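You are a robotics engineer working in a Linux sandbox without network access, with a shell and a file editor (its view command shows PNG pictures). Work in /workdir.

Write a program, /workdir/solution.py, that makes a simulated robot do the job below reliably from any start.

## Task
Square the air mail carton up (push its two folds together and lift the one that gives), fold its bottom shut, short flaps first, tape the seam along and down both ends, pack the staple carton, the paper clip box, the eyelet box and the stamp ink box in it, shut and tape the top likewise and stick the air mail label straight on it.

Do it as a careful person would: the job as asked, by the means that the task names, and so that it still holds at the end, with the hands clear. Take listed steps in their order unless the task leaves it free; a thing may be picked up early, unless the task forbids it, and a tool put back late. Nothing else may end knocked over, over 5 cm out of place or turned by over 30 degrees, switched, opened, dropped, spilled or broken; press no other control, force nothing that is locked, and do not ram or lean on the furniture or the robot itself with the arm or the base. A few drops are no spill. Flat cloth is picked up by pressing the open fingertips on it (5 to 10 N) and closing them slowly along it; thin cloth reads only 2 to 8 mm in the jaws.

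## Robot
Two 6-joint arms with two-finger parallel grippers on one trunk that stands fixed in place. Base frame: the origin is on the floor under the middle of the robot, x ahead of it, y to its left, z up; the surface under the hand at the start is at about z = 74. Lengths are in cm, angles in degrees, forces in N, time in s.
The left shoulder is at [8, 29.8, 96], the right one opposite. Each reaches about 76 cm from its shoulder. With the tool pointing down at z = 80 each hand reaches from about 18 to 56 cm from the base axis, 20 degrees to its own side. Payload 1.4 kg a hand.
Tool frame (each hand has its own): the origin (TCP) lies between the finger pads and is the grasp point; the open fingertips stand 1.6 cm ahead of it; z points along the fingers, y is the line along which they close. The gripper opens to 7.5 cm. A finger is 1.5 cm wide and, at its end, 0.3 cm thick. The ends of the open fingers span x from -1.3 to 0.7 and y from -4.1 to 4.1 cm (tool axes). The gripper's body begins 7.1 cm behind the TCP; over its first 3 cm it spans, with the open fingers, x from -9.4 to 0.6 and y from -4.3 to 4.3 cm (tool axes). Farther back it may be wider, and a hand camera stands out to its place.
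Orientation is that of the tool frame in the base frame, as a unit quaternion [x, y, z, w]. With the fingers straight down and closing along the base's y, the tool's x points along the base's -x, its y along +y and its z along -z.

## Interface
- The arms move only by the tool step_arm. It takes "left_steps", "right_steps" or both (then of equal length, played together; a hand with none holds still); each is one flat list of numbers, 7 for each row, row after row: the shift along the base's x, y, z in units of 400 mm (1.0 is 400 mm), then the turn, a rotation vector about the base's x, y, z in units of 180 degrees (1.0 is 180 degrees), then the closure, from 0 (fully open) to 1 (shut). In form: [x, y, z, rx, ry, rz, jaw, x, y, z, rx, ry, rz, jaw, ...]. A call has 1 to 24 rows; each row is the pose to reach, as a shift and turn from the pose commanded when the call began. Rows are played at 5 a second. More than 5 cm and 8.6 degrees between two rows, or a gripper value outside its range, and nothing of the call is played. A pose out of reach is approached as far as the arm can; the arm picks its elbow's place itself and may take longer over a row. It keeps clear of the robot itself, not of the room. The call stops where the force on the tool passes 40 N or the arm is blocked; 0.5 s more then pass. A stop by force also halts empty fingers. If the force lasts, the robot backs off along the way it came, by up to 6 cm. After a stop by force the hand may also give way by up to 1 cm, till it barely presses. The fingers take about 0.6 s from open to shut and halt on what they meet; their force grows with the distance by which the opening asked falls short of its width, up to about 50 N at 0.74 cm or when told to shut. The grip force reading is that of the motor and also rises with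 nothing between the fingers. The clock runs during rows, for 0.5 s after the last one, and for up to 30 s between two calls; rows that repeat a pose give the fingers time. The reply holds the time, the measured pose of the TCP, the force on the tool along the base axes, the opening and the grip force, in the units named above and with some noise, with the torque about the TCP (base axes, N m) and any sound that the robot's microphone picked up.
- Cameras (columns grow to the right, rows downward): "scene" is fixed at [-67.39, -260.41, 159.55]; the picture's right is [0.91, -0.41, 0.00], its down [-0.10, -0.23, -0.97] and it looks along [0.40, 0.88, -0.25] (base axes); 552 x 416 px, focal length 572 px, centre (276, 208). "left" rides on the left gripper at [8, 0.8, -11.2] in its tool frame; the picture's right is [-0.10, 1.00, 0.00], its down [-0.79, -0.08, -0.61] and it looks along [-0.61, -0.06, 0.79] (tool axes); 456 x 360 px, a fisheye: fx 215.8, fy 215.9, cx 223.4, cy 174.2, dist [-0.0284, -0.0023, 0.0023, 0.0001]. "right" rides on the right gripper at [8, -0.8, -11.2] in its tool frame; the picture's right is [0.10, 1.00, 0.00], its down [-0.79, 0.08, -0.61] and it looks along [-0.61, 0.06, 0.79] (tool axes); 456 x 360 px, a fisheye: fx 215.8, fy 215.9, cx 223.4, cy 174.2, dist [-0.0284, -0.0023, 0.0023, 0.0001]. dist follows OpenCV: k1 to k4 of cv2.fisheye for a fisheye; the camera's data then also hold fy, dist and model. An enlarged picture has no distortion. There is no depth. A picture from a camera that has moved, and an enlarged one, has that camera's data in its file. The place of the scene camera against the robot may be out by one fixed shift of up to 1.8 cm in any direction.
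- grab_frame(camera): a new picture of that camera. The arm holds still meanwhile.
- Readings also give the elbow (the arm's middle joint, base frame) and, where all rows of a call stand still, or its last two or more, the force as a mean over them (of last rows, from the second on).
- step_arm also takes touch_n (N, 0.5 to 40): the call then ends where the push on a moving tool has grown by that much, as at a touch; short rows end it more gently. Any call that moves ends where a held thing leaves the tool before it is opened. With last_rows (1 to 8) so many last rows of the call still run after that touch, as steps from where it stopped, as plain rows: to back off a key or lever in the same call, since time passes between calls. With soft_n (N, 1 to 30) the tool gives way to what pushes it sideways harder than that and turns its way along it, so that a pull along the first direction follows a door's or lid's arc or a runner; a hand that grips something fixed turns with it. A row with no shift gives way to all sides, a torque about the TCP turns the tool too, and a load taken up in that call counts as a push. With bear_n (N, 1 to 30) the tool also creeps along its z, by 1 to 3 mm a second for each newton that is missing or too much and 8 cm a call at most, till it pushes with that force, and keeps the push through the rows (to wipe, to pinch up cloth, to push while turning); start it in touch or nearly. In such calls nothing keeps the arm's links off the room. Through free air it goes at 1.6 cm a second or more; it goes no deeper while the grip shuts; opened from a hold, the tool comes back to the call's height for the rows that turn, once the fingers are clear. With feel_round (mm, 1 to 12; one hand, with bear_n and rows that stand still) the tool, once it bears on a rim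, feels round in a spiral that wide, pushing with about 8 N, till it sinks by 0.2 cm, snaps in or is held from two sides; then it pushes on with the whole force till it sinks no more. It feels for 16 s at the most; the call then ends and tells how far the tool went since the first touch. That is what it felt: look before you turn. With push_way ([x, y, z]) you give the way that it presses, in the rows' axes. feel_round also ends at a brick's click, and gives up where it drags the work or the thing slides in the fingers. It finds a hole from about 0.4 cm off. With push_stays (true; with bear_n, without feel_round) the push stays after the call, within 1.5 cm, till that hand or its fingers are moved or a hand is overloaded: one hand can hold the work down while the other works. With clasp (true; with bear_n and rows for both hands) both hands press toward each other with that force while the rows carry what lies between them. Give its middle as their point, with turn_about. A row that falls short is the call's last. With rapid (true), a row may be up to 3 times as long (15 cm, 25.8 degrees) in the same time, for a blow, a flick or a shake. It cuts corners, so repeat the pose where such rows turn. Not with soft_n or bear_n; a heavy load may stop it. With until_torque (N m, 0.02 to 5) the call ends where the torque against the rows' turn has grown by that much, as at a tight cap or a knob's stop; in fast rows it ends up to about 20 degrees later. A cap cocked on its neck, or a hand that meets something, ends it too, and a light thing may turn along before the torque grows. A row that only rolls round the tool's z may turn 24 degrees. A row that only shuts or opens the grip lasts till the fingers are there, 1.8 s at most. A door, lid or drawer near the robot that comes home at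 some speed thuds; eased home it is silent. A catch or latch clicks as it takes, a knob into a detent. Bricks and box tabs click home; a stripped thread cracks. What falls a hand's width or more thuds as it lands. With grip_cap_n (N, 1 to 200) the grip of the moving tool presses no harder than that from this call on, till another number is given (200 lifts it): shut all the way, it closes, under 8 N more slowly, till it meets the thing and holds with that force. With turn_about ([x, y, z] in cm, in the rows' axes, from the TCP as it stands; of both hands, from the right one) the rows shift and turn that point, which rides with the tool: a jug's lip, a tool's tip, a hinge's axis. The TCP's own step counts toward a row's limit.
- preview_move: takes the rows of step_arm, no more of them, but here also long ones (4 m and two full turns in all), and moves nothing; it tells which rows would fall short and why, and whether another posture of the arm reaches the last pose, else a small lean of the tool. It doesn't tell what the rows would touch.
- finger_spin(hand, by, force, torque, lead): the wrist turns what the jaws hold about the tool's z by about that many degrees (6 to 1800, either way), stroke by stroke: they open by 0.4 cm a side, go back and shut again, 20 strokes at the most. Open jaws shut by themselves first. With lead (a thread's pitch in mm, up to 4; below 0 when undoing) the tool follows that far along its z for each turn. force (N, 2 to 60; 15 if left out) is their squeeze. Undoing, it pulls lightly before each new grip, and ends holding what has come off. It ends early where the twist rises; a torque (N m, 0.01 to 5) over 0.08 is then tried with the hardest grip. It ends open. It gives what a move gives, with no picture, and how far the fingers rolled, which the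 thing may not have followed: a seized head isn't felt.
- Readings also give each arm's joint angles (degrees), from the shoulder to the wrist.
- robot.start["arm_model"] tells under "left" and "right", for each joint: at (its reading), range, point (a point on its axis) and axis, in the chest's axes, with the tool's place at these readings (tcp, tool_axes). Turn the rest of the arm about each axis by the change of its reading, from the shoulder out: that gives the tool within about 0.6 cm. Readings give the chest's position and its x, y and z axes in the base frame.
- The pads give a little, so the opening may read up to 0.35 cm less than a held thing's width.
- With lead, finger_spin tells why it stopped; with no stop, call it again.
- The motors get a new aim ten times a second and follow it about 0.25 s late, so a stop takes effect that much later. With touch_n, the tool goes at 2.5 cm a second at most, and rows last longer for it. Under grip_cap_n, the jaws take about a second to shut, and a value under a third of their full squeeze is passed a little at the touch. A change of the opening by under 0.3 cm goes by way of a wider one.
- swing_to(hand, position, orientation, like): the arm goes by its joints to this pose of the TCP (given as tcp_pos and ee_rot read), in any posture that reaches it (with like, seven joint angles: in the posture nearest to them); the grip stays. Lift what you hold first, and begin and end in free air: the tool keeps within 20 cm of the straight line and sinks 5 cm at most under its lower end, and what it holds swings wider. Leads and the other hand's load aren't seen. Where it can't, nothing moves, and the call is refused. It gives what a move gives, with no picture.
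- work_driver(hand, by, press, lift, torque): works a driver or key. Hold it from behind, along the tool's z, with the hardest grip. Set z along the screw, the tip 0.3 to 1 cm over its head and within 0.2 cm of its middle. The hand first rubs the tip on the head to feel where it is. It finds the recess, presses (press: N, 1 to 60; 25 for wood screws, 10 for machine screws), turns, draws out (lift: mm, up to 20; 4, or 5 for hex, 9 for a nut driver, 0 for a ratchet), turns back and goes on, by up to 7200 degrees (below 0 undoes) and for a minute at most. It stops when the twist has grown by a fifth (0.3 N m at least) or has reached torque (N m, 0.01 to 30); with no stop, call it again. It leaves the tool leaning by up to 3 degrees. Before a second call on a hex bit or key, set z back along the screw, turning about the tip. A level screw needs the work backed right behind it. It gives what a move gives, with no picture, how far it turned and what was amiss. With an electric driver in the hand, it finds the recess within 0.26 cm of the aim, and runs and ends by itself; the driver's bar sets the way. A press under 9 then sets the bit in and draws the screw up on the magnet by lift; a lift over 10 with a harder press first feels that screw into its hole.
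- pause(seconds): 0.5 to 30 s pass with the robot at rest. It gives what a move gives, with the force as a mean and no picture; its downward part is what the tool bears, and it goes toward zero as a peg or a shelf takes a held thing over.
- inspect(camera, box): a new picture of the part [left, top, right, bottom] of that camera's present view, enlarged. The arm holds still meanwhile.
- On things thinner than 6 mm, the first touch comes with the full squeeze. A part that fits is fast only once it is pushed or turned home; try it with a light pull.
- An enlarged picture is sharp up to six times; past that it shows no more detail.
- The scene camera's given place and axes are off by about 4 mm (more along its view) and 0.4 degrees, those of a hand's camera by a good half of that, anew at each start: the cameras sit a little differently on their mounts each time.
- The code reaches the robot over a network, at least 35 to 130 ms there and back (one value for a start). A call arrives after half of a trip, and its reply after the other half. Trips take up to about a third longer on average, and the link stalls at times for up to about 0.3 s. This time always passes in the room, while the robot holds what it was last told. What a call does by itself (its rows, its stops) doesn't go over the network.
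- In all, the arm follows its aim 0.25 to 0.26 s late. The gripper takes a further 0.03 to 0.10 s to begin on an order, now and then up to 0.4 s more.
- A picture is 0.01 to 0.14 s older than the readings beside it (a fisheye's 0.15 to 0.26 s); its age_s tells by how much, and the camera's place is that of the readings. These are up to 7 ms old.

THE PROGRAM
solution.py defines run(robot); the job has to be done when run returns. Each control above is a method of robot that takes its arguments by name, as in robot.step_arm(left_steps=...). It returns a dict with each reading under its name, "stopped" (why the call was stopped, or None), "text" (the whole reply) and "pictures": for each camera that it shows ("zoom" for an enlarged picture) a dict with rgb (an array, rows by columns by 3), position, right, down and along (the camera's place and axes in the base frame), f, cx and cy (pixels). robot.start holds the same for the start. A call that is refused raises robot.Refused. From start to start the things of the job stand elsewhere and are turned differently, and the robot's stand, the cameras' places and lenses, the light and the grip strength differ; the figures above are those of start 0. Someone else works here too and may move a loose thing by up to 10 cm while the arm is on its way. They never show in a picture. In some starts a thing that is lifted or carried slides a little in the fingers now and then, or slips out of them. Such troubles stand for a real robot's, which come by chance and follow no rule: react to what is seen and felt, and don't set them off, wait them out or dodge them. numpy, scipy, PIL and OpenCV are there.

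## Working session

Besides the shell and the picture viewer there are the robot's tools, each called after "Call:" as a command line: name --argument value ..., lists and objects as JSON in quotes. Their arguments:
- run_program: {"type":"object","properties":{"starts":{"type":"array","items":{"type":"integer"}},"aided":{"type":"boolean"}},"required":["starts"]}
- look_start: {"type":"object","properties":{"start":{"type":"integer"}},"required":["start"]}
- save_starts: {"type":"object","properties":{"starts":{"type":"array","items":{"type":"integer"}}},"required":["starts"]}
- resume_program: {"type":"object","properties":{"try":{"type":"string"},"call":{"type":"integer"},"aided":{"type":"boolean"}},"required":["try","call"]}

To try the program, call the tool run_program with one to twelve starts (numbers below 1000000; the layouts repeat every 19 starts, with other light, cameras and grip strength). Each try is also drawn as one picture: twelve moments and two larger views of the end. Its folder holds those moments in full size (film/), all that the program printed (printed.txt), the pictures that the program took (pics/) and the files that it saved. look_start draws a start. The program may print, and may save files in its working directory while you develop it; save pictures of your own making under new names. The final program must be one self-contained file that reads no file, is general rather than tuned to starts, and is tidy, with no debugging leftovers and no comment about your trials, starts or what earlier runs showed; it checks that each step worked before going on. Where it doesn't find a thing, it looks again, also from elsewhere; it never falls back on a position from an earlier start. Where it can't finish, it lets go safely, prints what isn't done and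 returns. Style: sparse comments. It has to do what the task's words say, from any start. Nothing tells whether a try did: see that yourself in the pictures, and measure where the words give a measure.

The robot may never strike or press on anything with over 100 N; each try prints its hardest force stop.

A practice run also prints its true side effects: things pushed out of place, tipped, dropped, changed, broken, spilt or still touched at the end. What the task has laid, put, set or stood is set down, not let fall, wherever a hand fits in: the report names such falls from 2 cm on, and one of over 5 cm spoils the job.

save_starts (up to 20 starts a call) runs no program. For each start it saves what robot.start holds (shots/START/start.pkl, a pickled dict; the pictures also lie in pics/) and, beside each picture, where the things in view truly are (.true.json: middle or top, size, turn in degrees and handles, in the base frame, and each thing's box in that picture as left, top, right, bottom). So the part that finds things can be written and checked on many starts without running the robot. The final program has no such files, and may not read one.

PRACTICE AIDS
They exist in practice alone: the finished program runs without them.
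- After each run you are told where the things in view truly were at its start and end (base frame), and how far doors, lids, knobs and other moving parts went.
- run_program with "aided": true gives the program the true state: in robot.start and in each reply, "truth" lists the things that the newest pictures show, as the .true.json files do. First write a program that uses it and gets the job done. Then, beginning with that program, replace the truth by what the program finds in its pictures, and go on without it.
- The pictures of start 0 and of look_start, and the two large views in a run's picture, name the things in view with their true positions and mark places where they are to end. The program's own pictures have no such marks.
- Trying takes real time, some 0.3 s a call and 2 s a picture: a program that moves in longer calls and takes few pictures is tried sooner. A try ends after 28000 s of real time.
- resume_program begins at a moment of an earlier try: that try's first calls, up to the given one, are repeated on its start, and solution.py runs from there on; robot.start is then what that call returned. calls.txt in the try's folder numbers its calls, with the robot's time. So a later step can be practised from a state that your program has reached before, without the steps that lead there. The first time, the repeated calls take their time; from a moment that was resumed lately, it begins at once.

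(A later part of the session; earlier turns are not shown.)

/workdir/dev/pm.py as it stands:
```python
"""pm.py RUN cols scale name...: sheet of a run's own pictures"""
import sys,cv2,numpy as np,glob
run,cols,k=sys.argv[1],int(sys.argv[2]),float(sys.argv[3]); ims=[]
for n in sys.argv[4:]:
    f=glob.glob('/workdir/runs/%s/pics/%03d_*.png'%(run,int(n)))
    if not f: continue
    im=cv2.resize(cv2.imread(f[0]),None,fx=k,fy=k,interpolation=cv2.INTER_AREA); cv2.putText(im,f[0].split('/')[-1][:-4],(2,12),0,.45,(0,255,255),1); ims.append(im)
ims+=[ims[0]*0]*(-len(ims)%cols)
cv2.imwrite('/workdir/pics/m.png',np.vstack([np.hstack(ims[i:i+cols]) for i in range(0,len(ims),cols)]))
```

```bash
cd /workdir; grep -E "FAILED|FINISHED" runs/057_*/log.txt | cut -c6-120; cut -c1-170 runs/057_start158/log.txt | tail -50; sed -n '/^class Fit/,/^def locate/p;/^class Eyes/,$p' src/d_eyes.py
```

```text
057_start135/log.txt:FINISHED
057_start136/log.txt:FINISHED
057_start140/log.txt:FINISHED
057_start141/log.txt:FINISHED
057_start142/log.txt:FINISHED
057_start143/log.txt:FINISHED
057_start144/log.txt:FINISHED
057_start153/log.txt:FINISHED
057_start156/log.txt:FINISHED
057_start157/log.txt:FINISHED
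057_start158/log.txt:FAILED Failed('not all things were found')
057_start163/log.txt:FINISHED
==== 0 find the things
[1] ~survey:7 | l (28.6 35.9 100.5) e(0.1 -0.1 0.0) F(0 -1 -0) w0.0 | r (28.2 -36.0 100.4) e(-0.2 -0.0 -0.0) F(1 -0 1) w0.0  
[4] ~survey:7 | l (39.1 33.8 105.9) e(0.1 -0.2 0.2) F(0 1 0) w0.0 | r (39.0 -33.6 105.7) e(0.0 0.4 -0.0) F(-1 0 -0) w0.0  
[7] ~survey:7 | l (31.3 19.4 102.6) e(-0.1 -0.0 0.1) F(2 0 0) w0.0 | r (31.5 -19.4 102.8) e(0.0 -0.0 0.2) F(1 0 0) w0.0  
[10] ~survey:7 | l (37.8 31.8 89.1) e(-0.0 0.1 -0.2) F(2 -0 2) w0.0 | r (37.7 -31.8 89.3) e(-0.1 -0.1 -0.0) F(-0 0 0) w0.0  
[14] ~survey:7 | l (41.3 15.8 87.5) e(0.2 -0.2 0.1) F(0 0 0) w0.0 | r (40.8 -16.1 87.5) e(-0.3 -0.1 0.1) F(-3 -1 -0) w0.0  
[17] ~survey:7 | l (41.4 13.9 89.1) e(-0.0 0.0 -0.1) F(1 -2 -1) w0.0 | r (41.1 -13.9 89.0) e(-0.2 -0.0 -0.2) F(2 1 0) w0.0  
[21] ~survey:7 | l (35.7 17.8 85.6) e(0.1 -0.1 0.1) F(-1 -0 -0) w0.0 | r (35.6 -17.7 85.5) e(0.1 0.1 0.1) F(-1 0 -1) w0.0  
[24] ~survey:7 | l (35.2 14.1 97.2) e(0.1 0.1 -0.2) F(1 -0 0) w0.0 | r (35.4 -14.2 97.6) e(0.2 -0.2 0.2) F(2 0 -1) w0.0  
[27] ~survey:7 | l (27.7 21.3 103.4) e(-0.0 -0.0 -0.3) F(0 0 -1) w0.0 | r (27.6 -21.3 103.7) e(-0.1 0.0 0.0) F(0 -0 -1) w0.0  
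[30] ~survey:7 | l (39.1 34.0 105.5) e(0.1 0.0 -0.2) F(-1 -0 -1) w0.0 | r (38.7 -34.0 105.4) e(-0.2 0.0 -0.3) F(-0 0 -0) w0.0  
[33] ~survey:7 | l (28.4 36.1 100.3) e(-0.1 0.1 -0.2) F(1 -0 0) w0.0 | r (28.6 -36.1 100.5) e(0.1 -0.1 0.1) F(1 1 1) w0.0  
[36] ~survey:7 | l (29.5 31.7 99.4) e(-0.1 -0.0 -0.1) F(-0 -0 1) w0.0 | r (29.4 -31.7 99.5) e(-0.2 0.0 0.0) F(1 -1 1) w0.0  
[39] ~survey:7 | l (37.6 32.0 89.2) e(-0.1 0.2 -0.1) F(-0 -0 1) w0.0 | r (37.7 -31.9 89.2) e(-0.1 -0.1 -0.1) F(-0 0 -0) w0.0  
[43] ~survey:7 | l (41.1 16.0 87.4) e(0.0 0.1 0.0) F(-1 0 0) w0.0 | r (41.2 -15.8 87.4) e(0.1 0.2 0.0) F(-2 -1 -0) w0.0  
[46] ~survey:7 | l (41.3 13.9 88.9) e(-0.1 0.1 -0.2) F(1 -1 -0) w0.0 | r (41.4 -13.8 89.0) e(0.0 0.0 -0.1) F(0 -0 -0) w0.0  
[50] ~survey:7 | l (35.4 17.9 85.4) e(-0.1 0.1 -0.1) F(-2 0 1) w0.0 | r (35.5 -17.6 85.6) e(-0.0 0.2 0.1) F(-2 -0 -1) w0.0  
[53] ~survey:7 | l (35.1 14.1 97.3) e(-0.0 0.1 -0.1) F(1 0 0) w0.0 | r (35.1 -13.9 97.5) e(0.0 0.1 0.1) F(1 1 -0) w0.0  
[56] ~survey:7 | l (28.4 36.0 100.4) e(-0.1 -0.0 -0.0) F(-2 -2 -2) w0.0 | r (28.3 -36.0 100.4) e(-0.2 -0.0 -0.1) F(-1 1 -1) w0.0  
[59] ~survey:7 | l (39.0 33.9 105.7) e(0.1 -0.1 -0.0) F(-0 0 0) w0.0 | r (38.8 -34.0 105.8) e(-0.1 0.0 0.1) F(-1 0 -1) w0.0  
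[64] ~survey:7 | l (31.4 19.5 102.5) e(-0.1 0.1 -0.1) F(0 -1 -0) w0.0 | r (31.5 -19.2 102.7) e(-0.0 0.1 0.1) F(1 -0 2) w0.0  
[67] ~survey:7 | l (37.7 31.7 89.4) e(-0.1 -0.1 0.1) F(1 0 0) w0.0 | r (37.8 -31.7 89.3) e(0.0 0.1 -0.0) F(-0 -0 0) w0.0  
[71] ~survey:7 | l (41.1 16.0 87.4) e(0.1 -0.0 0.0) F(-2 1 -0) w0.0 | r (41.0 -16.2 87.4) e(-0.0 -0.2 0.0) F(-0 -1 0) w0.0  
[74] ~survey:7 | l (41.2 13.8 89.0) e(-0.1 -0.0 -0.1) F(1 -1 -0) w0.0 | r (41.2 -14.0 88.9) e(-0.2 -0.1 -0.2) F(1 -0 -2) w0.0  
[78] ~survey:7 | l (35.5 17.9 85.6) e(-0.0 0.1 0.1) F(-1 1 -0) w0.0 | r (35.7 -17.8 85.6) e(0.1 0.0 0.1) F(-1 0 1) w0.0  
[81] ~survey:7 | l (35.3 14.2 97.4) e(0.2 0.2 -0.0) F(2 1 1) w0.0 | r (35.2 -14.0 97.4) e(0.1 0.0 0.0) F(1 1 1) w0.0  
FAILED Failed('not all things were found')
class Fit:
    """Moves things, each within its spreads, and cameras, within their doubt, till outlines and pictures agree."""

    def __init__(self, things, spreads, views, reaches=(20, 14, 9, 6, 4, 3), doubt=None, twists=0):
        doubt = np.diag(np.tile(VIEW_DOUBT, len(views)) ** 2) if doubt is None else doubt
        spreads = [np.pad(np.array(s, float), (0, 6 + len(t.shape) - len(s))) for s, t in zip(spreads, things)]
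        starts = np.cumsum([0] + [len(s) for s in spreads] + [6] * len(views))
        parts = [slice(a, b) for a, b in zip(starts, starts[1:])]
        prior = block_diag(np.diag(np.maximum(np.concatenate(spreads), 1e-4) ** -2), np.linalg.inv(doubt))
        x = np.zeros(starts[-1])
        x[starts[len(things)]:] = twists
        for reach in reaches:
            rows, misses, owners, colours = [np.zeros((0, len(x)))], [[]], [[]], [np.zeros(0, str)]
            for i, first in enumerate(things):
                thing = first.stepped(x[parts[i]])
                boxes = thing.boxes()
                bends = {k: thing.stepped(np.eye(len(spreads[i]))[k]).boxes() - boxes
                         for k in np.flatnonzero(spreads[i]) if k > 5}
                for part, view in zip(parts[len(things):], views):
                    view = view.moved(x[part])
                    which, local, points, out = view.outline(thing.colours, boxes)
                    if len(which) < 4:
                        continue
                    miss = view.edges(thing.colours[which], points, out, reach)
                    normal, row = out / (out ** 2).sum(axis=1)[:, None], np.zeros((len(which), len(x)))
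                    row[:, part] = -np.hstack([normal, np.radians(np.cross(points - view.pose.p, normal))])
                    row[:, starts[i]:starts[i] + 6] = np.hstack([normal, np.radians(np.cross(points - thing.pose.p, normal))])
                    for k, bend in bends.items():
                        row[:, starts[i] + k] = np.einsum("ni,nij,nj->n", normal, bend[which], np.c_[local, np.ones(len(local))])
                    seen = np.isfinite(miss)
                    rows.append(row[seen])
                    misses.append(miss[seen])
                    owners.append(np.full(seen.sum(), i))
                    colours.append(thing.colours[which][seen])
            rows, misses, owners, colours = map(np.concatenate, (rows, misses, owners, colours))
            step = np.zeros(len(x))
            for slack in (1.2, 0.6, 0.35, 0.25):
                weights = 0.5 / (1 + ((misses - rows @ step) / max(slack * reach, 1.0)) ** 2) ** 2
                information = rows.T @ (rows * weights[:, None]) + prior
                step = np.linalg.solve(information, rows.T @ (weights * misses) - prior @ x)
            x = x + step
        close = np.abs(misses - rows @ step) < 1.5
        self.things = [thing.stepped(x[part]) for thing, part in zip(things, parts)]
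        self.twists = x[starts[len(things)]:]
        self.errors = [np.sqrt(np.diag(np.linalg.inv(information)))[part] for part in parts[:len(things)]]
        self.counts = [close[owners == i].sum() for i in range(len(things))]
        self.shares = [min(close[mine].sum() / (mine.sum() + 2) for mine in (owners == i) & (colours == np.unique(t.colours)[:, None]))
                       for i, t in enumerate(things)]
        self.thing, self.error, self.count, self.share = self.things[0], self.errors[0], self.counts[0], self.shares[0]
        self.sure = all(n >= 14 and share >= t.sure for t, n, share in zip(things, self.counts, self.shares))


def probed(views, spots, R, probes):
    """For each spot, how well all probes (points, colours) of a thing that stands there meet their colours.

    Views that show the bare table in the place of the first probe count against the spot."""
    score, bare = 0.0, 1.0
    for view in views:
        shares = []
        for points, colours in [*probes, (probes[0][0], ["table"])]:
            pixels = view.pixels(spots[:, None] + np.array(points, float) @ R.T)
            inside = np.all((pixels > 0) & (pixels < np.array(view.rgb.shape[1::-1]) - 1), axis=2)
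            shares.append(np.mean(inside * np.max([view.read(view.masks[c], pixels) for c in colours], axis=0), axis=1))
        score, bare = score + np.prod(shares[:-1], axis=0), bare + shares[-1]
    return score / bare


def find(thing, spread, views, radius, yaws, step=1.5, tries=3, doubt=None):
    """The best fit of the thing within the radius of its pose, turned by one of the yaws."""
    marks = np.arange(-(radius // step), radius // step + 1) * step
    spots = thing.pose.p + [(x, y, 0) for x in marks for y in marks if np.hypot(x, y) <= radius]
    spots = spots[(spots[:, 0] > 10) & (spots[:, 0] < 95)]
    turns = [rot(Z, yaw) @ thing.pose.R for yaw in yaws]
    probes = thing.probes or [(np.concatenate([b[:, 3] + 0.7 * EDGES[::3] @ b[:, :3].T for b in thing.build(thing.shape)]),
                               thing.colours[:1])]
    if len(spots) > 400:
        spots = spots[np.argsort(-np.max([probed(views, spots, R, probes) for R in turns[::3]], axis=0))[:200]]
    scores = np.array([probed(views, spots, R, probes) for R in turns])
    fits = []
    for _ in range(tries):
        k, i = np.unravel_index(np.argmax(scores), scores.shape)
        fits.append(Fit([thing.at(Pose(spots[i], turns[k]))], [spread], views, doubt=doubt))
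        scores[np.ix_(np.abs(wrap(np.array(yaws) - yaws[k])) < 25, np.linalg.norm(spots - spots[i], axis=1) < 4)] = -1e9
        if fits[-1].share > 0.85:
            break
    return max(fits, key=lambda fit: fit.count * fit.share)


def locate(thing, spread, views, radius, yaws):
class Eyes:
    """Takes pictures and sets their cameras where they truly are."""

    def __init__(self, arms):
        self.arms, pictures = arms, arms.robot.start["pictures"]
        self.casts = {camera: colour_cast(picture["rgb"]) for camera, picture in pictures.items()}
        self.mounts = {h: arms.read(h).inv() @ View(pictures[h], self.casts[h]).pose for h in HANDS}

    def view(self, hand, held=NOTHING):
        for _ in range(4):
            view = View(self.arms.robot.grab_frame(camera=hand)["pictures"][hand], self.casts[hand])
            view.hand, view.tool = hand, view.pose @ self.mounts[hand].inv()
            if view.tool.near(self.arms.read(hand), 0.3, 0.3):
                break
            self.arms.wait(0.7)
        other = arm_balls(OTHER[hand], self.arms.pose(OTHER[hand]), self.arms.width(OTHER[hand]))
        view.others = np.vstack([other, held]) + (0, 0, 0, 1)
        view.fingers = hand_balls(hand, round(self.arms.width(hand), 1))[6:] + (0, 0, 0, 0.6)
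        return self.righted(view)

    def righted(self, view):
        flaws, view = self.arms.flaws[view.hand], copy.copy(view)
        tool = flaws.true(view.tool)
        view.pose = tool @ self.mounts[view.hand] @ flaws.seat
        view.balls = np.vstack([placed(tool, view.fingers), view.others])
        return view

    def calibrate(self, things, spreads, views, reaches):
        """Fits the things together with both arms' flaws."""
        arms = self.arms
        known = np.concatenate([arms.flaws[h].values for h in HANDS])
        arms.flaws = {h: Flaws(h) for h in HANDS}
        views = [self.righted(view) for view in views]
        levers = np.vstack([np.kron([view.hand == h for h in HANDS], arms.flaws[view.hand].levers(view.tool, view.pose))
                            for view in views])
        variances = np.tile(Flaws.SPREAD, 2) ** 2
        doubt = levers * variances @ levers.T + 0.4 * np.diag(np.tile(VIEW_DOUBT, len(views)) ** 2)
        fit = Fit(things, spreads, views, reaches, doubt, levers @ known)
        values = variances * (levers.T @ np.linalg.solve(doubt, fit.twists))
        arms.flaws = {h: Flaws(h, part) for h, part in zip(HANDS, np.split(values, 2))}
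        arms.want = {h: arms.pose(h) for h in HANDS}
        return fit
```

```bash
cd /workdir && ls runs/057_start158 | head -20; ls runs/057_start158/pics | head -8; cat /tmp/t6.py; python3 dev/pm.py 057_start158 3 1.15 2 3 5 6 8 9; sed -n '1,/^class View/p' src/d_eyes.py
```

```text
calls.txt
film
film.png
log.txt
pics
printed.txt
solution.py
000_left.json
000_left.png
000_right.json
000_right.png
000_scene.json
000_scene.png
002_left.json
002_left.png
exec(open('/workdir/dev/sv.py').read())
for k in map(int,sys.argv[1:]):
    A,E,V,d=load(k); b=Bench.__new__(Bench); b.arms,b.eyes,b.room=A,E,Room(A); b.things=b.room.things
    it=iter(range(99)); b.look_from=lambda place: V[2*(next(it)%8):][:2]
    FS=[]; _f=Eyes.calibrate
    def cal(s,*a): f=_f(s,*a); FS.append(f); return f
    Eyes.calibrate=cal
    try: b.survey()
    except Failed as e: print(k,'FAILED',np.array(FS[-1].shares)); continue
    finally: Eyes.calibrate=_f
    T=true_things(d['truth']) if isinstance(d['truth'],dict) else None
    e=[np.linalg.norm((b.things[n].pose@p-T[n].pose@p)[:2]) for n,p in (('gun',(-20,3,0)),('label',(0,0,0)),('staple carton',(0,0,0)),('eyelet box',(0,0,0))) if n in T]
    print(k,len(FS),np.array(FS[-1].shares)[:4],np.array(e))


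# ---------------------------------------------------------------- fitting things to pictures

EDGES = np.array([np.roll((0, a, b), k) for k in range(3) for a in (-1, 1) for b in (-1, 1)], float)
EDGE_WAYS = np.repeat(np.eye(3), 4, axis=0)
VIEW_DOUBT = vec(0.15, 0.15, 0.15, 0.25, 0.25, 0.25)
GRAIN = 0.12
FROM_AFAR = (30, 20, 14, 9, 6, 4, 3)


def shades(rgb):
    """Warmth, greenness and lightness of each pixel, as logarithms."""
    r, g, b = np.moveaxis(np.log(cv2.GaussianBlur(rgb.astype(np.float32), (0, 0), 0.8) + 6), 2, 0)
    return r - b, g - (r + b) / 2, (r + g + b) / 3


def colour_cast(rgb):
    warm, green, light = shades(rgb)
    cast = (-0.06, 0.02)
    for _ in range(3):
        grey = (np.abs(warm - cast[0]) < 0.17) & (np.abs(green - cast[1]) < 0.08) & (light > 3.3)
        weight = np.exp(light[grey]) ** 2
        cast = [np.average(shade[grey], weights=weight) for shade in (warm, green)]
    return cast


def entry(boxes, eye, rays):
    """How far along each ray each box begins; infinite where it is missed."""
    inverse = np.linalg.inv(boxes[:, :, :3])
    start = np.einsum("bij,bj->bi", inverse, eye - boxes[:, :, 3])
    way = np.einsum("bij,nj->nbi", inverse, rays) + 1e-12
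    near, far = (-np.sign(way) - start) / way, (np.sign(way) - start) / way
    near, far = near.max(axis=2), far.min(axis=2)
    return np.where((near < far) & (far > 0), near, np.inf)


class View:
```

View /workdir/pics/m.png

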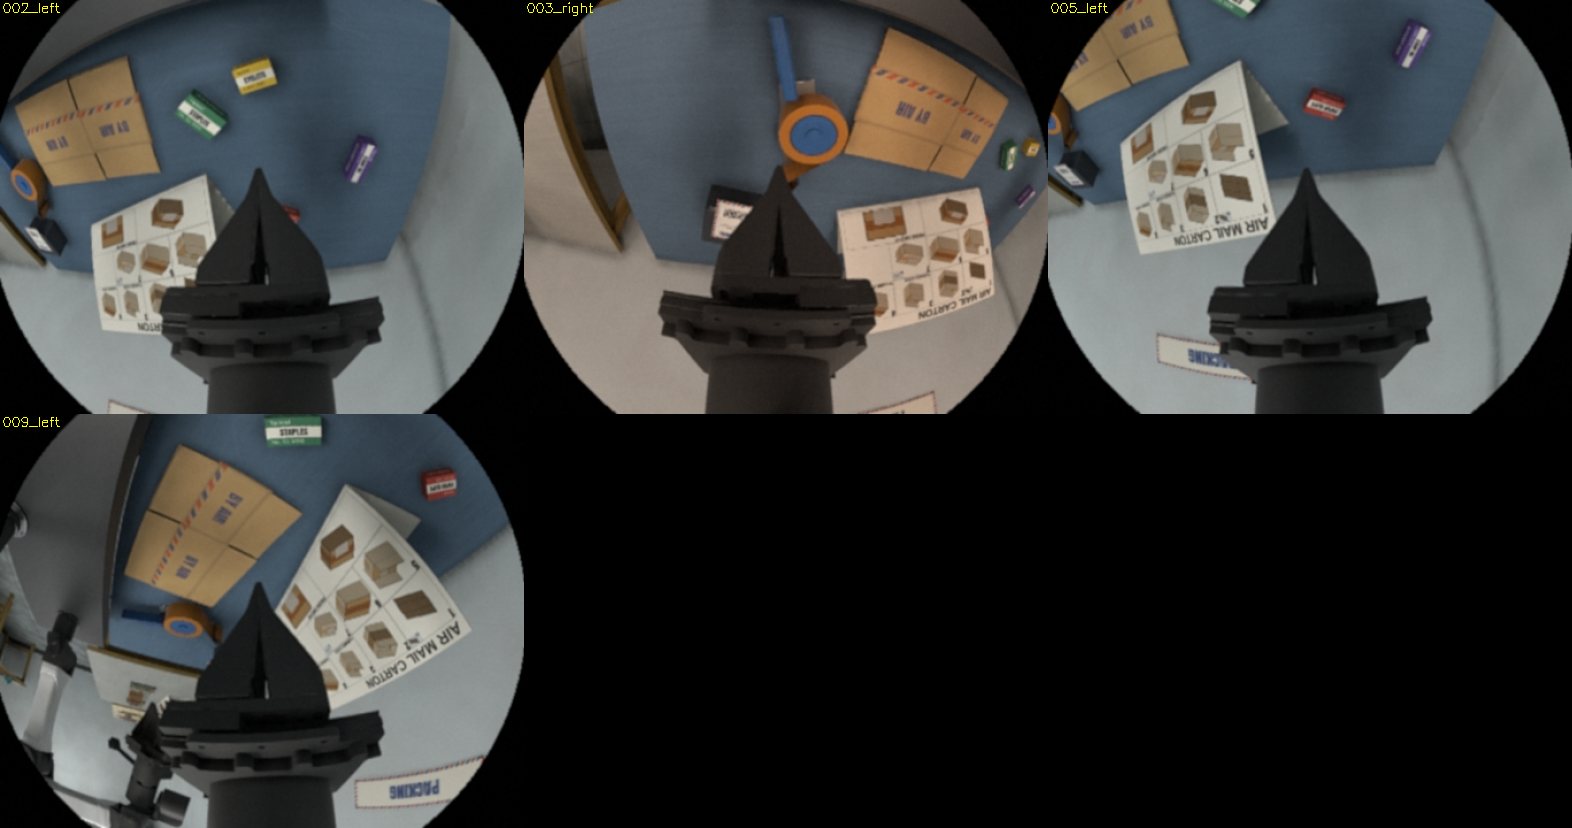

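```bash
cd /workdir && wc -l src/*.py && cat /tmp/t6.py && cat /tmp/sub.py
```

```text
   345 src/a_core.py
   105 src/b_things.py
   176 src/c_room.py
   285 src/d_eyes.py
   120 src/e_bench.py
   289 src/f_carry.py
   241 src/g_carton.py
   138 src/h_fold.py
   160 src/i_tape.py
    79 src/j_pack.py
   126 src/k_label.py
    20 src/y_run.py
   282 src/z_dev.py
    14 src/zz_main.py
  2380 total
exec(open('/workdir/dev/sv.py').read())
for k in map(int,sys.argv[1:]):
    A,E,V,d=load(k); b=Bench.__new__(Bench); b.arms,b.eyes,b.room=A,E,Room(A); b.things=b.room.things
    it=iter(range(99)); b.look_from=lambda place: V[2*(next(it)%8):][:2]
    FS=[]; _f=Eyes.calibrate
    def cal(s,*a): f=_f(s,*a); FS.append(f); return f
    Eyes.calibrate=cal
    try: b.survey()
    except Failed as e: print(k,'FAILED',np.array(FS[-1].shares)); continue
    finally: Eyes.calibrate=_f
    T=true_things(d['truth']) if isinstance(d['truth'],dict) else None
    e=[np.linalg.norm((b.things[n].pose@p-T[n].pose@p)[:2]) for n,p in (('gun',(-20,3,0)),('label',(0,0,0)),('staple carton',(0,0,0)),('eyelet box',(0,0,0))) if n in T]
    print(k,len(FS),np.array(FS[-1].shares)[:4],np.array(e))
def sub(p,*pairs):
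    s=open(p).read()
    for a,b in pairs:
        assert s.count(a)==1,(p,a,s.count(a))
        s=s.replace(a,b)
    open(p,'w').write(s)
def cut(p,a,b,new):
    s=open(p).read(); i=s.index(a); j=s.index(b,i) if b else len(s)
    open(p,'w').write(s[:i]+new+s[j:])
```

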